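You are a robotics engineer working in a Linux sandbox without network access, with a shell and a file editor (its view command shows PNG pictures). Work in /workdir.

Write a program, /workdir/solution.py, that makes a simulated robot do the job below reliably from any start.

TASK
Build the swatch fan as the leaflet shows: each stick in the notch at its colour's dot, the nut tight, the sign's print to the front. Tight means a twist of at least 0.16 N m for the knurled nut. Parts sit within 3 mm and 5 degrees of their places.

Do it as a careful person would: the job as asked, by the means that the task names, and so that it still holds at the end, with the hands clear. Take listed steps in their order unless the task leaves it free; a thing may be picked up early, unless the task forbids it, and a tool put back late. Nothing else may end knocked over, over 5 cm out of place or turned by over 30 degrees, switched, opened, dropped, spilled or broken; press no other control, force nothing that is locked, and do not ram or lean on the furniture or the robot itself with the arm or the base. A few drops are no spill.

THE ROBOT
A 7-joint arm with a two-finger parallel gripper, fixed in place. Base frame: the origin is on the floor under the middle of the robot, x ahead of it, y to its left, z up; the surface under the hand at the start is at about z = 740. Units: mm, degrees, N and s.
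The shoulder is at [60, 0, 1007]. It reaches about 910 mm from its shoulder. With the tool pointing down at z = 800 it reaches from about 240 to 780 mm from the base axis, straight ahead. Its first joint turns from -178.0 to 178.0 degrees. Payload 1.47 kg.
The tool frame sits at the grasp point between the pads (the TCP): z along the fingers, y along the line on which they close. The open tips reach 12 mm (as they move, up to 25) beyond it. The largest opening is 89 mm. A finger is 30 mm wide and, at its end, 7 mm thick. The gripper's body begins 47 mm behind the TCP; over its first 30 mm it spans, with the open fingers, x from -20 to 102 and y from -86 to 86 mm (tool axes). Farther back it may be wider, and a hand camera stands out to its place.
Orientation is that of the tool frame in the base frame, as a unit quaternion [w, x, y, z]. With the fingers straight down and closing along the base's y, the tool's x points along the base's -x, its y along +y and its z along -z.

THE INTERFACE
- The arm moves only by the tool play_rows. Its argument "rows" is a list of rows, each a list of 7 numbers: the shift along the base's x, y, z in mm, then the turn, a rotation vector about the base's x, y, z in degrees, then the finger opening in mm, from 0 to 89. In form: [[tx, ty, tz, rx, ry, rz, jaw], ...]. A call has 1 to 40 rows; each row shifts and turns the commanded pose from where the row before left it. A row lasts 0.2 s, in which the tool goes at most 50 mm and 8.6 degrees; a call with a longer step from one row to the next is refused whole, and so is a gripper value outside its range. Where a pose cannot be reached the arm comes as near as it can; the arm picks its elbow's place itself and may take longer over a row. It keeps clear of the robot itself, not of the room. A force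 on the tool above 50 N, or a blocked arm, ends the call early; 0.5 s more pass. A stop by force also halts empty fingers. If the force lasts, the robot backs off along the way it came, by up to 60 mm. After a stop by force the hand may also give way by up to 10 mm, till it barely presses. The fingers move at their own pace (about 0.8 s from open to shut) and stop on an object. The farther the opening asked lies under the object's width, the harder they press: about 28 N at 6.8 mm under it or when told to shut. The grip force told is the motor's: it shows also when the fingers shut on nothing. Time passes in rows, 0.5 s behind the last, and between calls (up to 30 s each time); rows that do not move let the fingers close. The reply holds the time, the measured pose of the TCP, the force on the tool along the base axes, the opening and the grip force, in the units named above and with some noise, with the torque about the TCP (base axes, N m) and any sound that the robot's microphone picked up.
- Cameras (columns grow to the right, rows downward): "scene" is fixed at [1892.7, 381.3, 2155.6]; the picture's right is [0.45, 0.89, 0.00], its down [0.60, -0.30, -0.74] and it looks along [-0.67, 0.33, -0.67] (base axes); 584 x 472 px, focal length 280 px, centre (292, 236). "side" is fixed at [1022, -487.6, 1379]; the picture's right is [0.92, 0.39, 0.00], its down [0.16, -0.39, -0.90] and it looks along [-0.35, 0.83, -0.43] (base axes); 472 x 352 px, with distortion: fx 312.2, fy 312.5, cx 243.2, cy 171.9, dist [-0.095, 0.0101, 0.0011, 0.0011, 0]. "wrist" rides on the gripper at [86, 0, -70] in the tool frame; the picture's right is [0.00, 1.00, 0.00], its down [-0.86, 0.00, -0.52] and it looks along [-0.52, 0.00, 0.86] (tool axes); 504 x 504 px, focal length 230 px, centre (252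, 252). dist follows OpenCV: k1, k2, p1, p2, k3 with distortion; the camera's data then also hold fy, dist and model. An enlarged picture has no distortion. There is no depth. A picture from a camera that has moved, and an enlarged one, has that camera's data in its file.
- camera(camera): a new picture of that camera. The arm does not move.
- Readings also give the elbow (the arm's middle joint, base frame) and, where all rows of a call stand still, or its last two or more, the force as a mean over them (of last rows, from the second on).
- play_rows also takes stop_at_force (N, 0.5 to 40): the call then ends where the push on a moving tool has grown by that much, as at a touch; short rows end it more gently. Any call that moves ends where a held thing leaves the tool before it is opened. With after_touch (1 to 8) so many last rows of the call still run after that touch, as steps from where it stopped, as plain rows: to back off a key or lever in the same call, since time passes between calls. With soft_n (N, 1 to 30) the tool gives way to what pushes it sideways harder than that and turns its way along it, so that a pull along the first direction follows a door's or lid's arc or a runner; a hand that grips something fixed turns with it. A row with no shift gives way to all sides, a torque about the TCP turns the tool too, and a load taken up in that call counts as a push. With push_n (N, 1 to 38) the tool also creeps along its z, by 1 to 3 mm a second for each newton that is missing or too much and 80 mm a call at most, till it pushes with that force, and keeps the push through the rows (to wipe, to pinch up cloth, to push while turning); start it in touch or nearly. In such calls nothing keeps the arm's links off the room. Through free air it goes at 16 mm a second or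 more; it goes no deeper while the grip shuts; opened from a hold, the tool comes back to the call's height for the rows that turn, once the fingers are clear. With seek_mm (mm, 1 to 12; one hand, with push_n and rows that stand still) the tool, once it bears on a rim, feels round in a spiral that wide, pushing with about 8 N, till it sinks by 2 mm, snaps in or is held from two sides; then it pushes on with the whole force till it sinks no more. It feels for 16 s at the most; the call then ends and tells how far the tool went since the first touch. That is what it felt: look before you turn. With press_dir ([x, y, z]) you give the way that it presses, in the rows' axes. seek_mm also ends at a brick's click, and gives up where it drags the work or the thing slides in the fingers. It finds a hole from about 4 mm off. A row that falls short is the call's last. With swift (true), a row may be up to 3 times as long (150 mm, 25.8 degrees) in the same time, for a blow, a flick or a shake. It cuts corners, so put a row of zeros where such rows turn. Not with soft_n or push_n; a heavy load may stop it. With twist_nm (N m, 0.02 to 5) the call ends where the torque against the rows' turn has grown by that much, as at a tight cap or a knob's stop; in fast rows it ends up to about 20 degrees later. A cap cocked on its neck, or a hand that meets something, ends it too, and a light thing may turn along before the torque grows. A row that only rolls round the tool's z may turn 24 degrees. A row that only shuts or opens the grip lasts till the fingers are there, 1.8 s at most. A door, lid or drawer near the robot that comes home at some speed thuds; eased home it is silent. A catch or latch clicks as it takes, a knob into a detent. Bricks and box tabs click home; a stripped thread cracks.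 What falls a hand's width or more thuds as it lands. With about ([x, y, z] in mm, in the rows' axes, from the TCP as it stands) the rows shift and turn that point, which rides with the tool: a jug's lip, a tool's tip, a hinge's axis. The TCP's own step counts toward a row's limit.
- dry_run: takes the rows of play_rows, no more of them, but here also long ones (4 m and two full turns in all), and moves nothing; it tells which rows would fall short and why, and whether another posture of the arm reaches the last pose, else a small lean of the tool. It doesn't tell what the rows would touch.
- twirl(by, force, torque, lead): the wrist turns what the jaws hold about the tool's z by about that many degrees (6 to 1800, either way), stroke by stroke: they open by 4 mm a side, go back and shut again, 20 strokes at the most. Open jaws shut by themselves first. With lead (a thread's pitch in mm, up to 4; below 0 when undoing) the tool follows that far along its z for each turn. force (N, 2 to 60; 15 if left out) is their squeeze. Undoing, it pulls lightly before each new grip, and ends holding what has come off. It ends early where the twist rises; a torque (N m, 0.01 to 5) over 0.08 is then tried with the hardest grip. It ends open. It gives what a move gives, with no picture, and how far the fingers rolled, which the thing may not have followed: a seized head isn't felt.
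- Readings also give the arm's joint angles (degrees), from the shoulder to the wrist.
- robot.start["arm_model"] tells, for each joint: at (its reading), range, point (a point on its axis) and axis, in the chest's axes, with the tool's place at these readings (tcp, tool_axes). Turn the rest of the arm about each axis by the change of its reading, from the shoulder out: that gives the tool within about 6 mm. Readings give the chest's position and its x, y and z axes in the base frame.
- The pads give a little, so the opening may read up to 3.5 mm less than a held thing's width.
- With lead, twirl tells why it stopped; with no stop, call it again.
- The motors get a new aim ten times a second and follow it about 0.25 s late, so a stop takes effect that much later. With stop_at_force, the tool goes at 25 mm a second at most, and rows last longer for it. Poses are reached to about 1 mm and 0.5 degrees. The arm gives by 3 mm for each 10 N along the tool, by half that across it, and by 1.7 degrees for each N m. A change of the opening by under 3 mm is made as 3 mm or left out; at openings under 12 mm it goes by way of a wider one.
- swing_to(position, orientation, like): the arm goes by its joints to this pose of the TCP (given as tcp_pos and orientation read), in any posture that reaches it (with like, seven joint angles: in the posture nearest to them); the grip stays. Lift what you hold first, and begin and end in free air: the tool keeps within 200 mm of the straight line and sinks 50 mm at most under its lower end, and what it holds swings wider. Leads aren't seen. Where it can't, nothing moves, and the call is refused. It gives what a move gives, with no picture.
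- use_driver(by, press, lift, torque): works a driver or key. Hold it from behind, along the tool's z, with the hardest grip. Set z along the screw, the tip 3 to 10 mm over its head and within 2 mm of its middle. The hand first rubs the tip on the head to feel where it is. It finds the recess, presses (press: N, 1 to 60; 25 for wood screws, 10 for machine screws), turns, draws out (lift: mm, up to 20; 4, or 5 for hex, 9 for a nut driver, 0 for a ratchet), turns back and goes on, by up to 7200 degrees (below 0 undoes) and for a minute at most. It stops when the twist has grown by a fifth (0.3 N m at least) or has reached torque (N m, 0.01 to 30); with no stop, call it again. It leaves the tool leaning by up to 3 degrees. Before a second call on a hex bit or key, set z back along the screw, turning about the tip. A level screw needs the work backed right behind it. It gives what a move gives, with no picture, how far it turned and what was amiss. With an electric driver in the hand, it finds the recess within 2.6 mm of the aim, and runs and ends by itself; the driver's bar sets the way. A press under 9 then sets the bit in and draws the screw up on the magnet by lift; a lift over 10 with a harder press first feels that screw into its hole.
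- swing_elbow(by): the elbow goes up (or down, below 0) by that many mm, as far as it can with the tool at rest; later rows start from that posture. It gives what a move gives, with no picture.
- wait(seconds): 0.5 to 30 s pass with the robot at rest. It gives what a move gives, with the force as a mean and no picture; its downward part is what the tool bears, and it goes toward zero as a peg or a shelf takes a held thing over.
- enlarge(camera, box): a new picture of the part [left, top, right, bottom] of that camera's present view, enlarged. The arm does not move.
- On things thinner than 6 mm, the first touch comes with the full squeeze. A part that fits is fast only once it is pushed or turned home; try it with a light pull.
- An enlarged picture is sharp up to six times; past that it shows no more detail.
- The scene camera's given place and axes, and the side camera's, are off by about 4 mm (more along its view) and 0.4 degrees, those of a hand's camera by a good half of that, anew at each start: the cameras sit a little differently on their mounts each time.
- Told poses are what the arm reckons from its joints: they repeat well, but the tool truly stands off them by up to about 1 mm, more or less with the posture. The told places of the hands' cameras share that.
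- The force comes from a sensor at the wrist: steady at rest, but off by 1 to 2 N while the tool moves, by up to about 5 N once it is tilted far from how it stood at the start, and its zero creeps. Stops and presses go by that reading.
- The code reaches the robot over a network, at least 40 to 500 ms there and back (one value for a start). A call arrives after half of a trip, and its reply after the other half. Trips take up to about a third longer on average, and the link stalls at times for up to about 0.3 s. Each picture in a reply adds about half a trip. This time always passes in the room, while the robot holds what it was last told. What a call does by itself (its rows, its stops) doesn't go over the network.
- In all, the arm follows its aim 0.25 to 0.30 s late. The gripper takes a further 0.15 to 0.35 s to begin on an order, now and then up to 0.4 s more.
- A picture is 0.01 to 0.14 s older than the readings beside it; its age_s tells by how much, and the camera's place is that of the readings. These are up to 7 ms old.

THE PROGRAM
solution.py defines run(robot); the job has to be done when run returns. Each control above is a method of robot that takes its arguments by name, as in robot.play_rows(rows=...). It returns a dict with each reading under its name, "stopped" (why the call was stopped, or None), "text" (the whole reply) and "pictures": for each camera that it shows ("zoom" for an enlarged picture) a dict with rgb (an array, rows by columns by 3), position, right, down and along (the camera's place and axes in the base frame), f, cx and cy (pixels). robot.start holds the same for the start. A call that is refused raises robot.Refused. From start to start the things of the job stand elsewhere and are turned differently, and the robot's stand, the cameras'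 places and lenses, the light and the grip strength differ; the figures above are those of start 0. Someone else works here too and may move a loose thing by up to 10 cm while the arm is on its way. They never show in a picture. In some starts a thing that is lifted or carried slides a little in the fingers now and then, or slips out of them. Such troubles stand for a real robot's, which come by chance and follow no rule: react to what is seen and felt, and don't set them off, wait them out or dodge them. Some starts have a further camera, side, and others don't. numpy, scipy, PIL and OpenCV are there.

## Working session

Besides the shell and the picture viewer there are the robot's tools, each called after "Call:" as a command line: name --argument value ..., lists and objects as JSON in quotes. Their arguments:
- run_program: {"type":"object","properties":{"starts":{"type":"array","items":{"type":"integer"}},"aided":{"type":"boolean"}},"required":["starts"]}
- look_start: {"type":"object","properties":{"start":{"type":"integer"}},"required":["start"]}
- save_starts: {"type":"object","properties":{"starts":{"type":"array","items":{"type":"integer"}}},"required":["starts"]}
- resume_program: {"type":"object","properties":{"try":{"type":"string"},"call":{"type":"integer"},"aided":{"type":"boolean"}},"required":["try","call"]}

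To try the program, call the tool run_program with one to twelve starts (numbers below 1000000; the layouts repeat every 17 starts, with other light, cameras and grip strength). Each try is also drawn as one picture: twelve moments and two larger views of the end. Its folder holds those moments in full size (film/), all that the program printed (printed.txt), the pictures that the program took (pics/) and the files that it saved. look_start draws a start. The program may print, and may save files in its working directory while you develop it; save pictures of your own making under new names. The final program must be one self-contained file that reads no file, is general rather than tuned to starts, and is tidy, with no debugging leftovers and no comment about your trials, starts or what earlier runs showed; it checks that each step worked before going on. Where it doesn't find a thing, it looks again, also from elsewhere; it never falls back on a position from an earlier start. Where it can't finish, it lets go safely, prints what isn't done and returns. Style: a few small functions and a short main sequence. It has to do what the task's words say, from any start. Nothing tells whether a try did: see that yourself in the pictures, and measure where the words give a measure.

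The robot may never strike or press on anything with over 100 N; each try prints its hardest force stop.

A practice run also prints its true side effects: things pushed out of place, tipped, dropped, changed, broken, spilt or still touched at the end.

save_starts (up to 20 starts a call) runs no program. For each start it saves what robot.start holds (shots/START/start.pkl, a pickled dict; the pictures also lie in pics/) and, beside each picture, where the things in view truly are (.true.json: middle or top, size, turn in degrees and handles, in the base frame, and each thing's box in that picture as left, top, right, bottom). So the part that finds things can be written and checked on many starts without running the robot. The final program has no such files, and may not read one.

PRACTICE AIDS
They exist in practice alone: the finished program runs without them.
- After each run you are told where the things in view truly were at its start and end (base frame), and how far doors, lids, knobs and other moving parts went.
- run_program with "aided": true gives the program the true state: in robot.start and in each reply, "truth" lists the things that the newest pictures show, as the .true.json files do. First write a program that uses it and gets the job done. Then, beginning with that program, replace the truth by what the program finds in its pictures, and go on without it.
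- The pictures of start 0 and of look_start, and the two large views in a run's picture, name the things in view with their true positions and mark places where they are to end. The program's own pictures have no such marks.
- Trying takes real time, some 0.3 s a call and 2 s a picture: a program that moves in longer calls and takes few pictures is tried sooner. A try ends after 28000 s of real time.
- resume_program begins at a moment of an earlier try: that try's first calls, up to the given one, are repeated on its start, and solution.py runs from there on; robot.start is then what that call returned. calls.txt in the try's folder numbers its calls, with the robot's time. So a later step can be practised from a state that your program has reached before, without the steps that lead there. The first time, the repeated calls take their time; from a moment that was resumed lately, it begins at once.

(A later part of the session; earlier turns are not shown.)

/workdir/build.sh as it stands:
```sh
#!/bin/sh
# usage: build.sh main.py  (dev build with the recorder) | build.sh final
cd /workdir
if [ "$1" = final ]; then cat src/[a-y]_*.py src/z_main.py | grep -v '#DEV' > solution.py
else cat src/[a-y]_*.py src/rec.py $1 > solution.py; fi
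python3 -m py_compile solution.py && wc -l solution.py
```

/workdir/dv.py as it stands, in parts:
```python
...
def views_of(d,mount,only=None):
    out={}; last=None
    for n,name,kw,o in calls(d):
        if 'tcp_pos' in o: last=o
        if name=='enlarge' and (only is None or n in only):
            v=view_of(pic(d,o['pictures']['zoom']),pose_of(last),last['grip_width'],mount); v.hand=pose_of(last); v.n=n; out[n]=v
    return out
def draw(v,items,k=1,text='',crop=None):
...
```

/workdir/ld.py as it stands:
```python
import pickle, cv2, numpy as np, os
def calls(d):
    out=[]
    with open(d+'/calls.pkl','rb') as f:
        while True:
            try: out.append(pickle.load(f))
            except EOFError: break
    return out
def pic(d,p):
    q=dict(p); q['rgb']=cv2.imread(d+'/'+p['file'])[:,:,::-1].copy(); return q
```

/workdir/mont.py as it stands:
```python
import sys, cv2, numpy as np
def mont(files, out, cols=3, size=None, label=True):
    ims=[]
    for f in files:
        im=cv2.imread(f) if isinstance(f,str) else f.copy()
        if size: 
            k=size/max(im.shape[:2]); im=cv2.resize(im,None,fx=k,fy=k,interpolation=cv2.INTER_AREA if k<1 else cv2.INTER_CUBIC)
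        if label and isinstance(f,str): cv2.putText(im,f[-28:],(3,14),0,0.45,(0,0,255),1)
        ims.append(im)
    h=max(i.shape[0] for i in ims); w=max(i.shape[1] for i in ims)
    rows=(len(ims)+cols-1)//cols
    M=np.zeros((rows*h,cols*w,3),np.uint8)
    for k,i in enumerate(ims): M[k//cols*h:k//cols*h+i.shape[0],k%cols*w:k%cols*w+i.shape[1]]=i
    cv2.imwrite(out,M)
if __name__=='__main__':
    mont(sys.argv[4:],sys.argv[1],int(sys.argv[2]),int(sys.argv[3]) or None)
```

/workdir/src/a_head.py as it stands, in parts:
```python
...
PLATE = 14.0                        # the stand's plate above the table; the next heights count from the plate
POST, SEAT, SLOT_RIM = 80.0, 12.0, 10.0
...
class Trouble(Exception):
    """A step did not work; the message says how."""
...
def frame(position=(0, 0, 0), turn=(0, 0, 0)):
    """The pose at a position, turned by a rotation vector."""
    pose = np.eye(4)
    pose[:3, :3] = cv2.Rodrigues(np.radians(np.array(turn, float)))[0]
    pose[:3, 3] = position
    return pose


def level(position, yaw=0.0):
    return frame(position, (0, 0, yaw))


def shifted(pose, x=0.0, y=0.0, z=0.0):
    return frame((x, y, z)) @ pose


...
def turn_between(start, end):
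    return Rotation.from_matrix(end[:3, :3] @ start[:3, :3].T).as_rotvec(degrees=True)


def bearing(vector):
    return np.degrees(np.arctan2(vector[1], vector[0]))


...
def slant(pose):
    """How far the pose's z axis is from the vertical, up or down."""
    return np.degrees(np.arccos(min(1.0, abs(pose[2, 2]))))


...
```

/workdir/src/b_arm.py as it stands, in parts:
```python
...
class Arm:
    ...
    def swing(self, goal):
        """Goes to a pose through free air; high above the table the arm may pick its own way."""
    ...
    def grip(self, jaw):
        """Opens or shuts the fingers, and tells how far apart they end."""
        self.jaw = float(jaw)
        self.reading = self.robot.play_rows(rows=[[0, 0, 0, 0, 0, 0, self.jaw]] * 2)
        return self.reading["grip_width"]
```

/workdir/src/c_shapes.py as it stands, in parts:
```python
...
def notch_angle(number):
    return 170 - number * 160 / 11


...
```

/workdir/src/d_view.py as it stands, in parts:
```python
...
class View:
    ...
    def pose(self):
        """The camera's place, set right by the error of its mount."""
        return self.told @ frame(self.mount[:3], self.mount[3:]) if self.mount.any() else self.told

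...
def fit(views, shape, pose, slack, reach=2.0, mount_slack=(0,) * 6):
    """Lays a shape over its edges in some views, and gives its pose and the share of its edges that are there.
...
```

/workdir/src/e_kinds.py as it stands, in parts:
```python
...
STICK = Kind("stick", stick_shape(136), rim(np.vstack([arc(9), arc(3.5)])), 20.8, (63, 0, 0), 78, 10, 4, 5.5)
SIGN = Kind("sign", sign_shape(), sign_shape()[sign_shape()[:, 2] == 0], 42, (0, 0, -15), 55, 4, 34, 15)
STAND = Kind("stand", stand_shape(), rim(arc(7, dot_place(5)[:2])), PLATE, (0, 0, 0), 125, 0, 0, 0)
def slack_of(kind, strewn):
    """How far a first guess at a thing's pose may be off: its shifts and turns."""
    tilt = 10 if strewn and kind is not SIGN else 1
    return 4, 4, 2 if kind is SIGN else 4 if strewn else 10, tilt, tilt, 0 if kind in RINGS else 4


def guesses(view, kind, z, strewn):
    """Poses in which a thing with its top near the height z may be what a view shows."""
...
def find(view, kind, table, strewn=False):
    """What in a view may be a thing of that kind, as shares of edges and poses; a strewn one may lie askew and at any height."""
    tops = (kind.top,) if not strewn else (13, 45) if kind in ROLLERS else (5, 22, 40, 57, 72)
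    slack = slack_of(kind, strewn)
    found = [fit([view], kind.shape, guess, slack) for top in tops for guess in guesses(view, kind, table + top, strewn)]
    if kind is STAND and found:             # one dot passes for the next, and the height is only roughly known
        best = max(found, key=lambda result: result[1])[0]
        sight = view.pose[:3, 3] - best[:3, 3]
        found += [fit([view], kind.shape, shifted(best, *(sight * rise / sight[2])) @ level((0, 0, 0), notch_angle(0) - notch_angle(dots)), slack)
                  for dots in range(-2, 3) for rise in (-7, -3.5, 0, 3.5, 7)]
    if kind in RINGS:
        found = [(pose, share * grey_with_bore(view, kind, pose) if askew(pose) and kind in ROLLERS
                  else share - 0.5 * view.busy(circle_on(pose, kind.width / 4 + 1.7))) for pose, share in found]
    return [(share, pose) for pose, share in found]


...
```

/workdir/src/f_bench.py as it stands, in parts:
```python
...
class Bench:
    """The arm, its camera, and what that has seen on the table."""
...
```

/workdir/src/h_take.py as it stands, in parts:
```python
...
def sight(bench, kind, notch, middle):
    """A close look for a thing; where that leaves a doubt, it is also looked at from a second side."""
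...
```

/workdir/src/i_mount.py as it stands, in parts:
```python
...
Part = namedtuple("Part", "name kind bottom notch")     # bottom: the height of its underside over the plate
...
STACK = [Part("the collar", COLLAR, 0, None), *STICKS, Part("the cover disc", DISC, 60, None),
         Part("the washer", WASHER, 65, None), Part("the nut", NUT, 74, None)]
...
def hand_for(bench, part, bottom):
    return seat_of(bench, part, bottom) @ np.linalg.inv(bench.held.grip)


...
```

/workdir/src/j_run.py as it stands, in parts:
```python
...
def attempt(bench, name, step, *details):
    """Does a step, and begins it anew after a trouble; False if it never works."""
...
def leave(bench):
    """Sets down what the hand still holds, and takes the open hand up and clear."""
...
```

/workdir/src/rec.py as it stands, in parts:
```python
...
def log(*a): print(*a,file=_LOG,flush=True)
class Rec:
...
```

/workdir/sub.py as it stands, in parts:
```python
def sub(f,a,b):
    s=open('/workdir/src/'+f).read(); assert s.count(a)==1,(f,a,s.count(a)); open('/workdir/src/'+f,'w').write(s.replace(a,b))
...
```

```bash
cd /workdir && cat t24.py && cat dv.py && cat sub.py && cat src/z_main.py && ls mains runs && cat lg.sh
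```

```text
from dv import *
def post(x,y,yaw): return level((x,y,754),yaw)@frame((0,-14.3,0))
ims=[]
for d,ns,T in (('016_start36',(29,34,39),post(498,363,58)),('016_start47',(43,45,47,49,51),post(458,-149,-173))):
    vs=views_of('runs/'+d,np.zeros(6),ns)
    for n,v in vs.items():
        f=sorted(find(v,STAND,740),key=lambda x:-x[0])
        above=v.from_above(754,1.0); m=matches(above,STAND.mark,[level((0,0,754))],200)
        dot=carry(T,dot_place(5)); rank=[i for i,(pl,_) in enumerate(m) if apart(pl,dot)<6]
        p,s=fit([v],STAND.shape,T,(4,4,10,1,1,4),4.0)
        print(d,n,[(round(s,2),p[:3,3].round(1).tolist(),round(bearing(p[:3,0]),1)) for s,p in f[:2]],'rank',rank,len(m),'true fit',round(s,2),p[:3,3],round(bearing(p[:3,0]),1), [round(best_turn(above,STAND.shape,m[i][1],m[i][0],np.arange(360))[1],2) for i in rank])
        ims.append(draw(v,[(STAND.shape,f[0][1])],1,f'{d} {n}'))
mont(ims,'v/a.png',4)
import pickle, cv2, numpy as np, sys, time
from ld import calls, pic
from mont import mont
import glob
for f in sorted(glob.glob('/workdir/src/[a-y]_*.py')): exec(compile(open(f).read(),f,'exec'))
CAM=np.eye(4); CAM[:3,3]=(86,0,-70); CAM[:3,:3]=Rotation.from_matrix(np.array([[0,1,0],[-0.8572,0,-0.515],[-0.515,0,0.8572]]).T).as_matrix()
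def old(f,mount,jaw=0):
    d=pickle.load(open(f,'rb')); told=frame(d['position']); told[:3,:3]=np.array([d['right'],d['down'],d['along']]).T
    return view_of(d,told@np.linalg.inv(CAM),jaw,mount)
def pose_of(o):
    p=frame(o['tcp_pos']); p[:3,:3]=Rotation.from_quat(np.roll(o['orientation'],-1)).as_matrix(); return p
def views_of(d,mount,only=None):
    out={}; last=None
    for n,name,kw,o in calls(d):
        if 'tcp_pos' in o: last=o
        if name=='enlarge' and (only is None or n in only):
            v=view_of(pic(d,o['pictures']['zoom']),pose_of(last),last['grip_width'],mount); v.hand=pose_of(last); v.n=n; out[n]=v
    return out
def draw(v,items,k=1,text='',crop=None):
    im=np.clip(v.rgb,0,255).astype(np.uint8)[:,:,::-1].copy(); im[v.clear==0]=im[v.clear==0]//2+np.array([60,0,0],np.uint8)
    im=cv2.resize(im,None,fx=k,fy=k,interpolation=cv2.INTER_CUBIC)
    for shape,pose in items:
        px,_=v.outline(visible(shape,pose,v.pose[:3,3]),pose)
        for p in px: cv2.circle(im,tuple(np.rint(np.clip((p+.5)*k-.5,-999,9999)*16).astype(int)),14,(0,0,255),-1,cv2.LINE_AA,4)
    if crop is not None:
        c=(v.pixels(crop[0])+.5)*k; r=int(crop[1]*v.scale(crop[0])*k); im=cv2.getRectSubPix(im,(2*r,2*r),(float(c[0]),float(c[1])))
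        im=cv2.resize(im,(300,300))
    cv2.putText(im,text,(3,14),0,0.45,(0,255,0),1)
    return im
def truth(d,first=True):
    th={}
    for n,name,kw,o in calls(d):
        t=o.get('truth',[]); t=t if isinstance(t,list) else t.get('things',[])
        for x in t:
            if not first or x['name'] not in th: th[x['name']]=x
    return th
np.set_printoptions(precision=2,suppress=True,linewidth=170)
def offsets(v,shape,pose,reach):
    e,spots,n,st=trace(v,shape,pose,reach)
    p0=v.pixels(carry(pose,e[:,:3])); p1=v.pixels(carry(pose,e[:,:3]+0.1*e[:,6:9]))
    gain=((p1-p0)*n).sum(1)*10
    return e,((spots-p0)*n).sum(1)/gain,st
def sub(f,a,b):
    s=open('/workdir/src/'+f).read(); assert s.count(a)==1,(f,a,s.count(a)); open('/workdir/src/'+f,'w').write(s.replace(a,b))
def block(f,start,end,new):
    s=open('/workdir/src/'+f).read(); a=s.index(start); b=s.index(end,a+1) if end else len(s); open('/workdir/src/'+f,'w').write(s[:a]+new+s[b:])
def run(robot):
    robot = Rec(robot)  #DEV
    bench = Bench(robot)
    steps = [("the stand", measure_stand), *[(part.name, build_in, part) for part in STACK],
             ("tightening the nut", tighten, STACK[-1]), ("the sign", build_in, Part("the sign", SIGN, 0, None))]
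    while steps and attempt(bench, *steps[0]):
        steps.pop(0)
    leave(bench)
    print("Not done: " + ", ".join(step[0] for step in steps) if steps else "The swatch fan is built.")
mains:
first.py
nut.py
sign.py
survey.py

runs:
002_start4
003_start4
004_start4
005_start4
006_start4
007_start4
008_start4
009_start0
009_start1
009_start10
009_start12
009_start13
009_start15
009_start16
009_start2
009_start3
009_start5
009_start7
009_start9
010_start15
010_start16
010_start3
010_start7
011_start16
011_start7
012_start16
013_start1
013_start16
013_start3
013_start7
014_start1
014_start22
014_start25
014_start28
015_start1
015_start11
015_start14
015_start25
015_start6
015_start8
016_start34
016_start36
016_start37
016_start38
016_start41
016_start43
016_start44
016_start46
016_start47
016_start49
#!/bin/sh
# lg.sh run from-pattern lines
sed -n "/$2/,\$p" runs/$1/log.txt | head -${3:-30} | sed -E 's/stop_at_force/saf/; s/play_rows //; s/, -?0\.[0-4], -?0\.[0-4], -?0\.[0-4]\]/]/; s/\[-?[0-9]+, -?[0-9]+, -?[0-9]+, -?[0-9]+, -?[0-9]+, -?[0-9]+, -?[0-9]+\] //; s/the force on the tool changed by as much.*/touch/; s/.rows.: //; s/s\/[0-9]+ /s /; s/enlarge.*/pic/' | cut -c1-${4:-170}
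```

```bash
cd /workdir && cat > t29.py <<'E'
from dv import *
def post(x,y,yaw): return level((x,y,754),yaw)@frame((0,-14.3,0))
T=post(498,363,58)
v=views_of('runs/016_start36',np.zeros(6),(34,))[34]
slack=slack_of(STAND,False)
found=[fit([v],STAND.shape,g,slack) for g in guesses(v,STAND,754,False)]
found.sort(key=lambda r:-r[1])
for p,s in found[:6]: print(round(s,2),p[:3,3],round(bearing(p[:3,0]),1))
print('true',T[:3,3]); p,s=fit([v],STAND.shape,T,slack,4.0); print(s,p[:3,3],bearing(p[:3,0]),slant(p)); print('cam',v.pose[:3,3])
best=found[0][0]; sight=v.pose[:3,3]-best[:3,3]
for dots in range(-2,3):
    print(dots,[ (round(s,2),round(p[2,3],1)) for rise in (-14,-10.5,-7,-3.5,0,3.5,7) for p,s in [fit([v],STAND.shape,shifted(best,*(sight*rise/sight[2]))@level((0,0,0),notch_angle(0)-notch_angle(dots)),slack)]])
cv2.imwrite('v/a.png',np.hstack([draw(v,[(STAND.shape,best)],1),draw(v,[(STAND.shape,p)],1)]))
E
python t29.py
```

```text
0.45 [509.09 354.62 757.42] 59.1
0.41 [506.12 354.52 752.98] 44.2
0.4 [505.53 354.17 751.85] 29.5
0.39 [504.65 354.35 748.88] 15.2
true [510.13 355.42 754.  ]
0.39013537994294467 [510.28 356.81 758.4 ] 58.740066472432346 1.0835472022025048
cam [ 570.8  407.8 1014.9]
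-2 [(np.float64(0.33), np.float64(746.5)), (np.float64(0.39), np.float64(749.8)), (np.float64(0.41), np.float64(751.3)), (np.float64(0.4), np.float64(751.5)), (np.float64(0.4), np.float64(753.2)), (np.float64(0.36), np.float64(754.5)), (np.float64(0.31), np.float64(757.1))]
-1 [(np.float64(0.28), np.float64(747.5)), (np.float64(0.4), np.float64(750.6)), (np.float64(0.44), np.float64(752.8)), (np.float64(0.43), np.float64(754.0)), (np.float64(0.42), np.float64(754.2)), (np.float64(0.31), np.float64(758.1)), (np.float64(0.24), np.float64(761.7))]
0 [(np.float64(0.74), np.float64(748.4)), (np.float64(0.48), np.float64(752.9)), (np.float64(0.49), np.float64(753.4)), (np.float64(0.45), np.float64(757.6)), (np.float64(0.45), np.float64(757.6)), (np.float64(0.46), np.float64(757.6)), (np.float64(0.25), np.float64(763.9))]
1 [(np.float64(0.16), np.float64(744.7)), (np.float64(0.39), np.float64(750.9)), (np.float64(0.44), np.float64(752.5)), (np.float64(0.37), np.float64(755.6)), (np.float64(0.35), np.float64(755.8)), (np.float64(0.3), np.float64(758.3)), (np.float64(0.25), np.float64(761.9))]
2 [(np.float64(0.15), np.float64(743.6)), (np.float64(0.17), np.float64(747.0)), (np.float64(0.4), np.float64(752.7)), (np.float64(0.37), np.float64(753.9)), (np.float64(0.32), np.float64(755.0)), (np.float64(0.3), np.float64(757.1)), (np.float64(0.24), np.float64(761.0))]
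```

```bash
cd /workdir && python - <<'E'
from sub import *
sub('e_kinds.py','''        found += [fit([view], kind.shape, shifted(best, *(sight * rise / sight[2])) @ level((0, 0, 0), notch_angle(0) - notch_angle(dots)), slack)
                  for dots in range(-2, 3) for rise in (-7, -3.5, 0, 3.5, 7)]
''','''        starts = [shifted(best, *(sight * (table + PLATE + rise - best[2, 3]) / sight[2])) for rise in range(-12, 13, 3)]
        found += [fit([view], kind.shape, start @ level((0, 0, 0), notch_angle(0) - notch_angle(dots)), slack)
                  for start in starts for dots in range(-2, 3)]
''')
E
time python t24.py | cut -c1-200; ./build.sh src/z_main.py
```

```text
016_start36 29 [(np.float64(0.79), [504.0, 354.8, 749.2], np.float64(58.8)), (np.float64(0.79), [504.0, 354.7, 749.1], np.float64(58.8))] rank [18] 51 true fit 0.4 [509.71 356.79 757.75] 58.8 [np.floa
016_start36 34 [(np.float64(0.77), [504.5, 354.5, 748.9], np.float64(58.9)), (np.float64(0.7), [504.4, 354.1, 748.0], np.float64(58.9))] rank [18] 50 true fit 0.39 [510.28 356.81 758.4 ] 58.7 [np.floa
016_start36 39 [(np.float64(0.78), [504.1, 354.3, 748.8], np.float64(58.8)), (np.float64(0.77), [504.1, 354.3, 748.9], np.float64(58.8))] rank [21] 51 true fit 0.4 [509.9  356.25 757.06] 58.8 [np.floa
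016_start47 43 [(np.float64(0.8), [452.9, -135.5, 751.3], np.float64(-173.1)), (np.float64(0.8), [452.9, -135.5, 751.3], np.float64(-173.1))] rank [11] 55 true fit 0.8 [ 452.94 -135.55  751.36] -173.1
016_start47 45 [(np.float64(0.7), [457.9, -133.3, 750.9], np.float64(-173.1)), (np.float64(0.7), [457.9, -133.2, 750.9], np.float64(-173.1))] rank [12] 33 true fit 0.69 [ 457.73 -133.52  751.46] -173.
016_start47 47 [(np.float64(0.73), [453.5, -133.5, 751.1], np.float64(-173.1)), (np.float64(0.73), [453.5, -133.5, 751.1], np.float64(-173.1))] rank [11] 32 true fit 0.72 [ 453.54 -133.5   750.99] -17
016_start47 49 [(np.float64(0.81), [453.9, -137.2, 751.3], np.float64(-173.2)), (np.float64(0.8), [453.9, -137.2, 751.3], np.float64(-173.2))] rank [10] 30 true fit 0.8 [ 453.88 -137.2   751.32] -173.
016_start47 51 [(np.float64(0.78), [457.8, -137.4, 751.0], np.float64(-173.2)), (np.float64(0.77), [457.8, -137.3, 751.0], np.float64(-173.2))] rank [] 22 true fit 0.73 [ 457.7  -137.32  750.99] -173.
1283 solution.py
real	0m8.104s
user	0m7.677s
sys	0m0.794s
```

```bash
cd /workdir && cat > mains/drop.py <<'E'


_onto=onto_post
_rng=None
_done=set()
def onto_post(bench,part):
    arm=bench.arm
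    if part.name not in _done and _rng.random()<(0.22 if part.kind is STICK else 0.5):
        _done.add(part.name)
        goal=hand_for(bench,part,POST+16); here=arm.pose; share=_rng.choice([0.0,0.3,0.6,0.8,0.9])
        mid=here.copy(); mid[:3,3]+=share*(goal[:3,3]-here[:3,3])
        mid=level(mid[:3,3],share*turn_between(here,goal)[2])@level(-here[:3,3])@here
        try: arm.swing(mid)
        except Trouble: pass
        jaw=arm.jaw; log('INJECT',part.name,share,arm.pose[:3,3])
        d=(goal[:3,3]-here[:3,3]); d=d/np.linalg.norm(d)*min(12,(1-share)*np.linalg.norm(d)/4)
        arm.reading=bench.robot.play_rows(rows=[[*d.tolist(),0,0,0,part.kind.width+5]]*3)
        arm.grip(jaw)
        raise Trouble('injected drop')
    _done.add(part.name)
    return _onto(bench,part)


def run(robot):
    global _rng
    _rng=np.random.default_rng(int(robot.start['pictures']['wrist']['rgb'].sum()))
    robot = Rec(robot)  #DEV
    bench = Bench(robot)
    steps = [("the stand", measure_stand), *[(part.name, build_in, part) for part in STACK],
             ("tightening the nut", tighten, STACK[-1]), ("the sign", build_in, Part("the sign", SIGN, 0, None))]
    while steps and attempt(bench, *steps[0]):
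        steps.pop(0)
    leave(bench)
    print("Not done: " + ", ".join(step[0] for step in steps) if steps else "The swatch fan is built.")
E
./build.sh mains/drop.py
```

```text
1308 solution.py
```

Call:
run_program --starts '[36,37,46,47,39,50]'

```text
start 36: the program ran to its end; ended at 984 s after 520 calls; force stops 0; side effects: none; picture: runs/017_start36/film.png
truly, at the start (base frame, mm): swatch fan stand middle [498.0, 363.0, 787.0], turned 58.0 degrees; white swatch stick middle [647.0, 210.0, 760.0], turned -32.0 degrees; yellow swatch stick middle [761.0, 138.0, 760.0], turned -32.0 degrees; orange swatch stick middle [349.0, 537.0, 760.0], turned -48.0 degrees; red swatch stick middle [723.0, 162.0, 760.0], turned -32.0 degrees; purple swatch stick middle [379.0, 504.0, 760.0], turned -48.0 degrees; blue swatch stick middle [800.0, 114.0, 760.0], turned -32.0 degrees; green swatch stick middle [609.0, 234.0, 760.0], turned -32.0 degrees; black swatch stick middle [685.0, 186.0, 760.0], turned -32.0 degrees; cover disc middle [222.0, 514.0, 759.0], turned -48.0 degrees; steel washer middle [276.0, 455.0, 761.0], turned -48.0 degrees; shade sign middle [680.0, 60.0, 765.0], turned -32.0 degrees; knurled nut middle [583.0, 121.0, 755.0], turned -32.0 degrees; right swatch fan board middle [690.0, 151.0, 750.0], turned -32.0 degrees
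truly, at the end (base frame, mm): swatch fan stand middle [498.0, 363.0, 787.0], turned 58.0 degrees; white swatch stick middle [468.0, 309.0, 769.0], turned 138.0 degrees; beige swatch stick middle [457.0, 320.0, 773.0], turned 124.0 degrees; yellow swatch stick middle [451.0, 335.0, 777.0], turned 109.0 degrees; orange swatch stick middle [448.0, 350.0, 781.0], turned 95.0 degrees; red swatch stick middle [448.0, 367.0, 785.0], turned 80.0 degrees; pink swatch stick middle [453.0, 382.0, 790.0], turned 65.0 degrees; purple swatch stick middle [461.0, 395.0, 794.0], turned 51.0 degrees; blue swatch stick middle [473.0, 407.0, 798.0], turned 36.0 degrees; teal swatch stick middle [486.0, 414.0, 802.0], turned 22.0 degrees; green swatch stick middle [501.0, 419.0, 806.0], turned 7.0 degrees; brown swatch stick middle [518.0, 419.0, 810.0], turned -7.0 degrees; black swatch stick middle [534.0, 414.0, 814.0], turned -22.0 degrees; cover disc middle [456.0, 341.0, 783.0], turned 6.0 degrees; shade sign middle [680.0, 60.0, 765.0], turned -32.0 degrees; knurled nut middle [583.0, 121.0, 755.0], turned -32.0 degrees
truly, parts that move: nail bar stool seat turns from 0 (shut) to 360 (open) degrees: 0 at the start, 0 to 0 on the way, 0 at the end
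Trouble with the collar: the fingers missed it
Trouble with the collar: injected drop
Trouble with the orange stick: injected drop
Trouble with the red stick: injected drop
Trouble with the cover disc: injected drop
Trouble with the cover disc: something is in the fingers' way
Trouble with the cover disc: something is in the fingers' way
Trouble with the cover disc: something is in the fingers' way
Trouble with the cover disc: something is in the fingers' way
Trouble with the cover disc: something is in the fingers' way
Not done: the cover disc, the washer, the nut, tightening the nut, the sign

start 37: the program ran to its end; ended at 982 s after 435 calls; force stops 0; side effects: none; picture: runs/017_start37/film.png
truly, at the start (base frame, mm): swatch fan stand middle [429.0, 327.0, 787.0], turned -50.0 degrees; white swatch stick middle [620.0, 190.0, 760.0], turned -49.0 degrees; beige swatch stick middle [228.0, 554.0, 760.0], turned -44.0 degrees; yellow swatch stick middle [709.0, 89.0, 760.0], turned -49.0 degrees; orange swatch stick middle [292.0, 491.0, 760.0], turned -44.0 degrees; red swatch stick middle [679.0, 123.0, 760.0], turned -49.0 degrees; pink swatch stick middle [163.0, 617.0, 760.0], turned -44.0 degrees; purple swatch stick middle [325.0, 460.0, 760.0], turned -44.0 degrees; blue swatch stick middle [739.0, 55.0, 760.0], turned -49.0 degrees; teal swatch stick middle [195.0, 585.0, 760.0], turned -44.0 degrees; green swatch stick middle [590.0, 224.0, 760.0], turned -49.0 degrees; brown swatch stick middle [260.0, 523.0, 760.0], turned -44.0 degrees; black swatch stick middle [650.0, 156.0, 760.0], turned -49.0 degrees; cover disc middle [168.0, 460.0, 759.0], turned -44.0 degrees; steel washer middle [225.0, 404.0, 761.0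], turned -44.0 degrees; shade sign middle [609.0, 37.0, 765.0], turned -49.0 degrees
truly, at the end (base frame, mm): swatch fan stand middle [429.0, 326.0, 787.0], turned -50.0 degrees; spacer collar middle [441.0, 310.0, 764.0], turned 128.0 degrees; white swatch stick middle [620.0, 190.0, 760.0], turned -49.0 degrees; beige swatch stick middle [228.0, 554.0, 760.0], turned -44.0 degrees; yellow swatch stick middle [709.0, 89.0, 760.0], turned -49.0 degrees; orange swatch stick middle [292.0, 491.0, 760.0], turned -44.0 degrees; red swatch stick middle [679.0, 123.0, 760.0], turned -49.0 degrees; pink swatch stick middle [163.0, 617.0, 760.0], turned -44.0 degrees; purple swatch stick middle [325.0, 460.0, 760.0], turned -44.0 degrees; blue swatch stick middle [739.0, 55.0, 760.0], turned -49.0 degrees; teal swatch stick middle [195.0, 585.0, 760.0], turned -44.0 degrees; green swatch stick middle [590.0, 224.0, 760.0], turned -49.0 degrees; brown swatch stick middle [260.0, 523.0, 760.0], turned -44.0 degrees; black swatch stick middle [650.0, 156.0, 760.0], turned -49.0 degrees; cover disc middle [168.0, 460.0, 759.0], turned -44.0 degrees; steel washer middle [225.0, 404.0, 761.0], turned -44.0 degrees
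Trouble with the collar: injected drop
Trouble with the collar: something is in the fingers' way
Trouble with the collar: it is not to be found within reach
Trouble with the collar: something is in the fingers' way
Trouble with the collar: something is in the fingers' way
Trouble with the collar: something is in the fingers' way
Not done: the collar, the white stick, the beige stick, the yellow stick, the orange stick, the red stick, the pink stick, the purple stick, the blue stick, the teal stick, the green stick, the brown stick, the black stick, the cover disc, the washer, the nut, tightening the nut, the sign

start 46: the program ran to its end; ended at 1460 s after 760 calls; force stops 0; side effects: none; picture: runs/017_start46/film.png
truly, at the start (base frame, mm): swatch fan stand middle [370.0, 400.0, 787.0], turned -51.0 degrees; spacer collar middle [52.0, 599.0, 746.0], turned 74.0 degrees; white swatch stick middle [540.0, 257.0, 760.0], turned -42.0 degrees; beige swatch stick middle [192.0, 710.0, 760.0], turned -46.0 degrees; yellow swatch stick middle [641.0, 167.0, 760.0], turned -42.0 degrees; orange swatch stick middle [254.0, 644.0, 760.0], turned -46.0 degrees; red swatch stick middle [607.0, 197.0, 760.0], turned -42.0 degrees; pink swatch stick middle [130.0, 775.0, 760.0], turned -46.0 degrees; purple swatch stick middle [285.0, 612.0, 760.0], turned -46.0 degrees; blue swatch stick middle [674.0, 137.0, 760.0], turned -42.0 degrees; teal swatch stick middle [161.0, 742.0, 760.0], turned -46.0 degrees; green swatch stick middle [506.0, 287.0, 760.0], turned -42.0 degrees; brown swatch stick middle [223.0, 677.0, 760.0], turned -46.0 degrees; black swatch stick middle [573.0, 227.0, 760.0], turned -42.0 degrees; cover disc middle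 [128.0, 618.0, 759.0], turned -46.0 degrees; shade sign middle [547.0, 104.0, 765.0], turned -42.0 degrees
truly, at the end (base frame, mm): swatch fan stand middle [370.0, 401.0, 787.0], turned -51.0 degrees; white swatch stick middle [328.0, 447.0, 769.0], turned 29.0 degrees; beige swatch stick middle [343.0, 454.0, 773.0], turned 15.0 degrees; yellow swatch stick middle [360.0, 455.0, 777.0], turned -1.0 degrees; orange swatch stick middle [375.0, 453.0, 781.0], turned -15.0 degrees; red swatch stick middle [390.0, 447.0, 785.0], turned -30.0 degrees; pink swatch stick middle [403.0, 438.0, 790.0], turned -44.0 degrees; purple swatch stick middle [413.0, 425.0, 794.0], turned -58.0 degrees; blue swatch stick middle [419.0, 410.0, 798.0], turned -73.0 degrees; teal swatch stick middle [422.0, 394.0, 799.0], turned 92.0 degrees; green swatch stick middle [421.0, 378.0, 806.0], turned -103.0 degrees; brown swatch stick middle [336.0, 475.0, 782.0], turned -48.0 degrees; black swatch stick middle [573.0, 227.0, 760.0], turned -42.0 degrees; cover disc middle [127.0, 617.0, 759.0], turned -47.0 degrees; shade sign middle [547.0, 104.0, 765.0], turned -42.0 degrees; knurled nut middle [461.0, 180.0, 755.0], turned -42.0 degrees
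Trouble with the teal stick: injected drop
Trouble with the brown stick: injected drop
Trouble with the brown stick: it is not to be found within reach
Trouble with the brown stick: it is not to be found within reach
Trouble with the brown stick: it is not to be found within reach
Trouble with the brown stick: it is not to be found within reach
Trouble with the brown stick: it is not to be found within reach
Not done: the brown stick, the black stick, the cover disc, the washer, the nut, tightening the nut, the sign

start 47: the program ran to its end; ended at 1544 s after 875 calls; force stops 0; side effects: none; picture: runs/017_start47/film.png
truly, at the start (base frame, mm): swatch fan stand middle [507.0, -88.0, 787.0], turned -170.0 degrees; spacer collar middle [359.0, 236.0, 754.0], turned -143.0 degrees; white swatch stick middle [492.0, -357.0, 760.0], turned -86.0 degrees; beige swatch stick middle [485.0, 194.0, 760.0], turned -90.0 degrees; yellow swatch stick middle [500.0, -492.0, 760.0], turned -86.0 degrees; orange swatch stick middle [485.0, 104.0, 760.0], turned -90.0 degrees; red swatch stick middle [497.0, -447.0, 760.0], turned -86.0 degrees; pink swatch stick middle [484.0, 284.0, 760.0], turned -90.0 degrees; purple swatch stick middle [485.0, 59.0, 760.0], turned -90.0 degrees; blue swatch stick middle [503.0, -537.0, 760.0], turned -86.0 degrees; teal swatch stick middle [484.0, 239.0, 760.0], turned -90.0 degrees; green swatch stick middle [489.0, -312.0, 760.0], turned -86.0 degrees; brown swatch stick middle [485.0, 149.0, 760.0], turned -90.0 degrees; black swatch stick middle [495.0, -402.0, 760.0], turned -86.0 degrees; cover disc middle [375.0, 171.0, 759.0], turned -90.0 degrees; steel washer middle [376.0, 91.0, 761.0], turned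 -90.0 degrees
truly, at the end (base frame, mm): swatch fan stand middle [507.0, -88.0, 787.0], turned -170.0 degrees; white swatch stick middle [569.0, -75.0, 769.0], turned -91.0 degrees; beige swatch stick middle [566.0, -90.0, 773.0], turned -105.0 degrees; yellow swatch stick middle [560.0, -105.0, 777.0], turned -120.0 degrees; orange swatch stick middle [550.0, -118.0, 781.0], turned -134.0 degrees; red swatch stick middle [538.0, -128.0, 785.0], turned -148.0 degrees; pink swatch stick middle [523.0, -135.0, 790.0], turned -163.0 degrees; purple swatch stick middle [508.0, -137.0, 794.0], turned -178.0 degrees; blue swatch stick middle [492.0, -136.0, 798.0], turned 168.0 degrees; teal swatch stick middle [476.0, -130.0, 802.0], turned 153.0 degrees; green swatch stick middle [463.0, -122.0, 806.0], turned 139.0 degrees; brown swatch stick middle [452.0, -110.0, 810.0], turned 124.0 degrees; black swatch stick middle [445.0, -96.0, 814.0], turned 110.0 degrees; cover disc middle [504.0, -74.0, 816.0], turned -7.0 degrees; steel washer middle [504.0, -74.0, 819.0], turned 9.0 degrees; shade sign middle [389.0, -471.0, 765.0], turned -86.0 degrees
Trouble with the brown stick: injected drop
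Trouble with the nut: injected drop
Trouble with the nut: it is not to be found within reach
Trouble with the nut: it is not to be found within reach
Trouble with the nut: it is not to be found within reach
Trouble with the nut: it is not to be found within reach
Trouble with the nut: it is not to be found within reach
Not done: the nut, tightening the nut, the sign

start 39: the program ran to its end; ended at 1513 s after 727 calls; force stops 0; side effects: none; picture: runs/017_start39/film.png
truly, at the start (base frame, mm): swatch fan stand middle [528.0, 294.0, 787.0], turned 26.0 degrees; white swatch stick middle [730.0, 159.0, 760.0], turned -42.0 degrees; yellow swatch stick middle [830.0, 68.0, 760.0], turned -42.0 degrees; red swatch stick middle [797.0, 98.0, 760.0], turned -42.0 degrees; blue swatch stick middle [864.0, 38.0, 760.0], turned -42.0 degrees; green swatch stick middle [696.0, 189.0, 760.0], turned -42.0 degrees; black swatch stick middle [763.0, 129.0, 760.0], turned -42.0 degrees; shade sign middle [736.0, 5.0, 765.0], turned -42.0 degrees; knurled nut middle [653.0, 58.0, 755.0], turned -154.0 degrees; right swatch fan board middle [762.0, 93.0, 750.0], turned -42.0 degrees
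truly, at the end (base frame, mm): swatch fan stand middle [528.0, 294.0, 787.0], turned 26.0 degrees; white swatch stick middle [473.0, 264.0, 769.0], turned 106.0 degrees; beige swatch stick middle [470.0, 280.0, 773.0], turned 92.0 degrees; yellow swatch stick middle [472.0, 295.0, 777.0], turned 77.0 degrees; orange swatch stick middle [478.0, 311.0, 781.0], turned 62.0 degrees; red swatch stick middle [487.0, 325.0, 786.0], turned 48.0 degrees; pink swatch stick middle [499.0, 335.0, 790.0], turned 33.0 degrees; purple swatch stick middle [513.0, 342.0, 794.0], turned 19.0 degrees; blue swatch stick middle [529.0, 346.0, 798.0], turned 4.0 degrees; teal swatch stick middle [545.0, 344.0, 802.0], turned -10.0 degrees; green swatch stick middle [560.0, 340.0, 806.0], turned -25.0 degrees; brown swatch stick middle [574.0, 331.0, 810.0], turned -39.0 degrees; black swatch stick middle [585.0, 319.0, 814.0], turned -54.0 degrees; cover disc middle [533.0, 281.0, 816.0], turned 45.0 degrees; steel washer middle [470.0, 335.0, 788.0], turned -126.0 degrees; shade sign middle [736.0, 5.0, 765.0], turned -42.0 degrees
Trouble with the collar: injected drop
Trouble with the collar: the arm did not get there
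Trouble with the beige stick: injected drop
Trouble with the beige stick: the fingers missed it
Trouble with the blue stick: something is in the fingers' way
Trouble with the washer: injected drop
Trouble with the washer: something is in the fingers' way
Trouble with the washer: something is in the fingers' way
Trouble with the washer: something is in the fingers' way
Trouble with the washer: something is in the fingers' way
Trouble with the washer: something is in the fingers' way
Not done: the washer, the nut, tightening the nut, the sign

start 50: the program ran to its end; ended at 1524 s after 803 calls; force stops 0; side effects: none; picture: runs/017_start50/film.png
truly, at the start (base frame, mm): swatch fan stand middle [536.0, 302.0, 787.0], turned 144.0 degrees; white swatch stick middle [722.0, 145.0, 760.0], turned -43.0 degrees; beige swatch stick middle [297.0, 551.0, 760.0], turned -39.0 degrees; yellow swatch stick middle [821.0, 53.0, 760.0], turned -43.0 degrees; orange swatch stick middle [368.0, 495.0, 760.0], turned -39.0 degrees; red swatch stick middle [788.0, 83.0, 760.0], turned -43.0 degrees; pink swatch stick middle [227.0, 607.0, 760.0], turned -39.0 degrees; purple swatch stick middle [403.0, 467.0, 760.0], turned -39.0 degrees; blue swatch stick middle [853.0, 22.0, 760.0], turned -43.0 degrees; teal swatch stick middle [262.0, 579.0, 760.0], turned -39.0 degrees; green swatch stick middle [689.0, 175.0, 760.0], turned -43.0 degrees; brown swatch stick middle [332.0, 523.0, 760.0], turned -39.0 degrees; black swatch stick middle [755.0, 114.0, 760.0], turned -43.0 degrees; cover disc middle [246.0, 451.0, 759.0], turned -39.0 degrees; steel washer middle [309.0, 401.0, 761.0], turned -39.0 degrees; shade sign middle [726.0, -9.0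, 765.0], turned -43.0 degrees
truly, at the end (base frame, mm): swatch fan stand middle [536.0, 302.0, 787.0], turned 144.0 degrees; white swatch stick middle [589.0, 267.0, 769.0], turned -136.0 degrees; beige swatch stick middle [576.0, 257.0, 773.0], turned -151.0 degrees; yellow swatch stick middle [561.0, 251.0, 777.0], turned -165.0 degrees; orange swatch stick middle [545.0, 249.0, 782.0], turned -180.0 degrees; red swatch stick middle [529.0, 252.0, 786.0], turned 165.0 degrees; pink swatch stick middle [514.0, 258.0, 790.0], turned 151.0 degrees; purple swatch stick middle [501.0, 267.0, 794.0], turned 136.0 degrees; blue swatch stick middle [491.0, 280.0, 798.0], turned 122.0 degrees; teal swatch stick middle [434.0, 294.0, 758.0], turned 12.0 degrees; green swatch stick middle [689.0, 175.0, 760.0], turned -42.0 degrees; brown swatch stick middle [332.0, 523.0, 760.0], turned -39.0 degrees; black swatch stick middle [755.0, 114.0, 760.0], turned -43.0 degrees; cover disc middle [246.0, 451.0, 759.0], turned -39.0 degrees; shade sign middle [726.0, -9.0, 765.0], turned -43.0 degrees; knurled nut middle [648.0, 53.0, 755.0], turned -128.0 degrees
Trouble with the blue stick: injected drop
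Trouble with the teal stick: injected drop
Trouble with the teal stick: it is not to be found within reach
Trouble with the teal stick: it is not to be found within reach
Trouble with the teal stick: it is not to be found within reach
Trouble with the teal stick: it is not to be found within reach
Trouble with the teal stick: it is not to be found within reach
Not done: the teal stick, the green stick, the brown stick, the black stick, the cover disc, the washer, the nut, tightening the nut, the sign
```

```bash
cd /workdir && for r in 017_start36 017_start37 017_start46 017_start47 017_start39 017_start50; do echo "--- $r"; grep -nE "INJECT|TROUBLE|^sight|^guess" runs/$r/log.txt | awk '/INJECT/{c=9} c-->0' | cut -c1-210 | tail -12; done
```

```text
--- 017_start36
338:guess 0.83 [181.4  630.49 758.78] 0 True
343:sight stick 5 [227.99 672.89 758.44] [(0.95, array([181.62, 628.67, 760.8 ]), 42.1, 0)]
369:guess 0.86 [331.13 460.9  759.45] 0 True
591:INJECT the cover disc 0.8 [452.6 387.5 874.7]
594:TROUBLE the cover disc injected drop
600:guess 0.82 [454.83 339.91 776.02] 0 True
606:sight cover disc None [454.83 339.91 773.52] [(0.95, array([455.35, 340.69, 785.8 ]), 0.2, 13), (0.95, array([455.35, 340.69, 785.8 ]), 0.2, 13)]
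611:TROUBLE the cover disc something is in the fingers' way
617:guess 0.64 [455.55 341.24 778.64] 0 True
627:sight cover disc None [455.56 341.24 776.14] [(0.86, array([455.21, 340.98, 785.74]), 0.2, 13), (0.86, array([455.2 , 340.98, 785.74]), 0.2, 13)]
632:TROUBLE the cover disc something is in the fingers' way
638:guess 0.69 [455.42 341.23 780.27] 0 True
--- 017_start37
185:INJECT the collar 0.8 [422.7 299.  881.6]
188:TROUBLE the collar injected drop
197:guess 0.59 [293.47 398.25 783.75] 11 True
203:sight collar None [294.51 397.82 777.86] [(0.3, array([277.08, 410.97, 749.77]), 1.5, 15), (0.3, array([282.78, 413.79, 751.06]), 143.0, 54)]
208:guess 0.59 [258.13 419.13 784.36] 84 True
214:sight collar None [263.79 417.22 784.97] [(0.48, array([237.44, 451.93, 741.49]), -40.0, 25), (0.45, array([237.44, 451.89, 741.52]), -40.0, 26)]
219:guess 0.56 [524.29 198.78 784.12] 12 True
226:sight collar None [523.79 199.92 778.25] [(0.32, array([541.68, 184.  , 751.06]), -61.8, 58), (0.3, array([538.91, 178.64, 749.46]), 1.8, 14)]
231:guess 0.54 [538.2  158.65 784.41] 12 True
--- 017_start46
442:guess 0.97 [464.1  239.77 763.9 ] 10 True
446:sight stick 9 [506.3  286.48 761.32] [(0.92, array([463.76, 239.19, 760.6 ]), 48.5, 0)]
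472:guess 0.89 [176.29 633.06 764.91] 3 True
484:INJECT the brown stick 0.6 [328.7 488.  873.6]
487:TROUBLE the brown stick injected drop
525:guess 0.69 [279.34 458.49 779.96] 15 True
535:sight stick 10 [332.48 489.11 765.55] [(0.4, array([366.48, 415.11, 747.97]), 77.3, 34), (0.37, array([366.34, 414.81, 747.45]), 77.3, 34)]
540:guess 0.66 [288.01 443.82 796.93] 18 True
546:sight stick 10 [337.96 477.57 778.61] [(0.39, array([368.63, 425.17, 763.55]), 76.1, 27), (0.34, array([368.87, 425.3 , 763.71]), 76.4, 28)]
551:guess 0.63 [295.76 430.84 812.09] 16 True
557:sight stick 10 [347.05 463.4  795.38] [(0.35, array([359.01, 407.04, 741.87]), 78.8, 18), (0.35, array([362.27, 419.55, 747.4 ]), 79.4, 31)]
562:guess 0.62 [269.28 473.77 761.73] 11 True
--- 017_start47
491:guess 0.85 [375.87 172.09 766.65] 0 True
495:sight cover disc None [375.86 172.08 764.15] [(0.92, array([375.53, 170.44, 763.12]), -0.0, 0)]
521:guess 0.78 [376.85  90.96 766.93] 0 True
561:INJECT the nut 0.8 [ 477.  -133.3  879.6]
564:TROUBLE the nut injected drop
570:guess 0.69 [ 378.41 -346.56  784.74] 2 True
576:sight nut None [ 378.5  -346.29  777.75] []
581:guess 0.63 [425.35  29.36 785.6 ] 16 True
588:sight nut None [424.28  27.72 778.88] [(0.32, array([435.6 ,  -6.07, 753.15]), -79.7, 60), (0.31, array([436.43,  -5.89, 753.24]), -79.8, 60)]
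593:guess 0.62 [343.88 254.18 785.28] 10 True
599:sight nut None [343.09 255.15 778.39] []
604:guess 0.61 [ 533.56 -129.32  785.24] 24 True
--- 017_start39
347:sight stick 1 [398.6  471.69 763.62] [(0.89, array([394.26, 409.06, 764.72]), 85.7, 1), (0.89, array([394.26, 409.06, 764.71]), 85.7, 1)]
373:guess 0.89 [787.04  21.43 760.28] 0 True
378:sight stick 2 [829.53  67.94 760.06] [(0.96, array([787.65,  20.43, 760.7 ]), 48.0, 0)]
818:INJECT the washer 0.6 [468.1 336.  872.9]
821:TROUBLE the washer injected drop
827:guess 0.76 [469.36 336.51 775.69] 0 True
837:sight washer None [469.36 336.51 774.79] [(0.89, array([470.54, 335.13, 788.95]), -0.1, 5), (0.89, array([470.54, 335.13, 788.95]), -0.1, 5)]
844:TROUBLE the washer something is in the fingers' way
852:guess 0.75 [470.34 335.17 781.22] 0 True
858:sight washer None [470.34 335.17 780.32] [(0.87, array([470.38, 335.28, 788.49]), -0.2, 6), (0.87, array([470.38, 335.28, 788.49]), -0.1, 6)]
863:TROUBLE the washer something is in the fingers' way
869:guess 0.72 [470.22 335.2  782.15] 0 True
--- 017_start50
416:sight stick 7 [646.96 204.2  753.82] [(0.91, array([620.15, 146.79, 751.86]), 64.5, 6), (0.91, array([620.15, 146.79, 751.86]), 64.5, 6)]
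442:guess 0.99 [221.61 529.58 759.66] 0 True
446:sight stick 8 [260.69 578.99 759.49] [(0.97, array([221.88, 530.41, 761.8 ]), 51.6, 0)]
453:INJECT the teal stick 0.9 [470.4 325.5 874.7]
456:TROUBLE the teal stick injected drop
465:guess 0.65 [510.08 190.98 780.31] 13 True
471:sight stick 8 [518.58 252.78 771.48] []
476:guess 0.57 [489.9  197.54 746.21] 3 True
482:sight stick 8 [506.38 258.26 749.48] []
487:guess 0.59 [527.78 184.9  811.79] 19 True
493:sight stick 8 [531.18 245.55 795.09] [(0.37, array([520.41, 198.85, 796.07]), 86.6, 21), (0.36, array([520.35, 198.86, 796.  ]), 86.6, 20)]
498:guess 0.54 [324.98 587.   764.29] 0 True
```

```bash
cd /workdir && cat mont.py; python - <<'E'
import re,cv2,numpy as np
from mont import mont
ims=[]
for r in '017_start36 017_start37 017_start46 017_start47 017_start39 017_start50'.split():
    L=open(f'runs/{r}/log.txt').read().split('\n')
    idx=[i for i,l in enumerate(L) if l.startswith('INJECT')]
    if r=='017_start46': use=idx
    else: use=idx[-1:]
    for i in use:
        n=next(int(re.match(r'#(\d+)',l).group(1)) for l in L[i:] if ' enlarge ' in l)
        im=cv2.imread(f'runs/{r}/p{n:04d}_zoom.png'); im=cv2.resize(im,(500,500)); cv2.putText(im,f'{r} {n} {L[i][7:24]}',(3,14),0,0.5,(0,0,255),1); ims.append(im)
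mont(ims,'v/a.png',4)
E
```

```text
import sys, cv2, numpy as np
def mont(files, out, cols=3, size=None, label=True):
    ims=[]
    for f in files:
        im=cv2.imread(f) if isinstance(f,str) else f.copy()
        if size: 
            k=size/max(im.shape[:2]); im=cv2.resize(im,None,fx=k,fy=k,interpolation=cv2.INTER_AREA if k<1 else cv2.INTER_CUBIC)
        if label and isinstance(f,str): cv2.putText(im,f[-28:],(3,14),0,0.45,(0,0,255),1)
        ims.append(im)
    h=max(i.shape[0] for i in ims); w=max(i.shape[1] for i in ims)
    rows=(len(ims)+cols-1)//cols
    M=np.zeros((rows*h,cols*w,3),np.uint8)
    for k,i in enumerate(ims): M[k//cols*h:k//cols*h+i.shape[0],k%cols*w:k%cols*w+i.shape[1]]=i
    cv2.imwrite(out,M)
if __name__=='__main__':
    mont(sys.argv[4:],sys.argv[1],int(sys.argv[2]),int(sys.argv[3]) or None)
```

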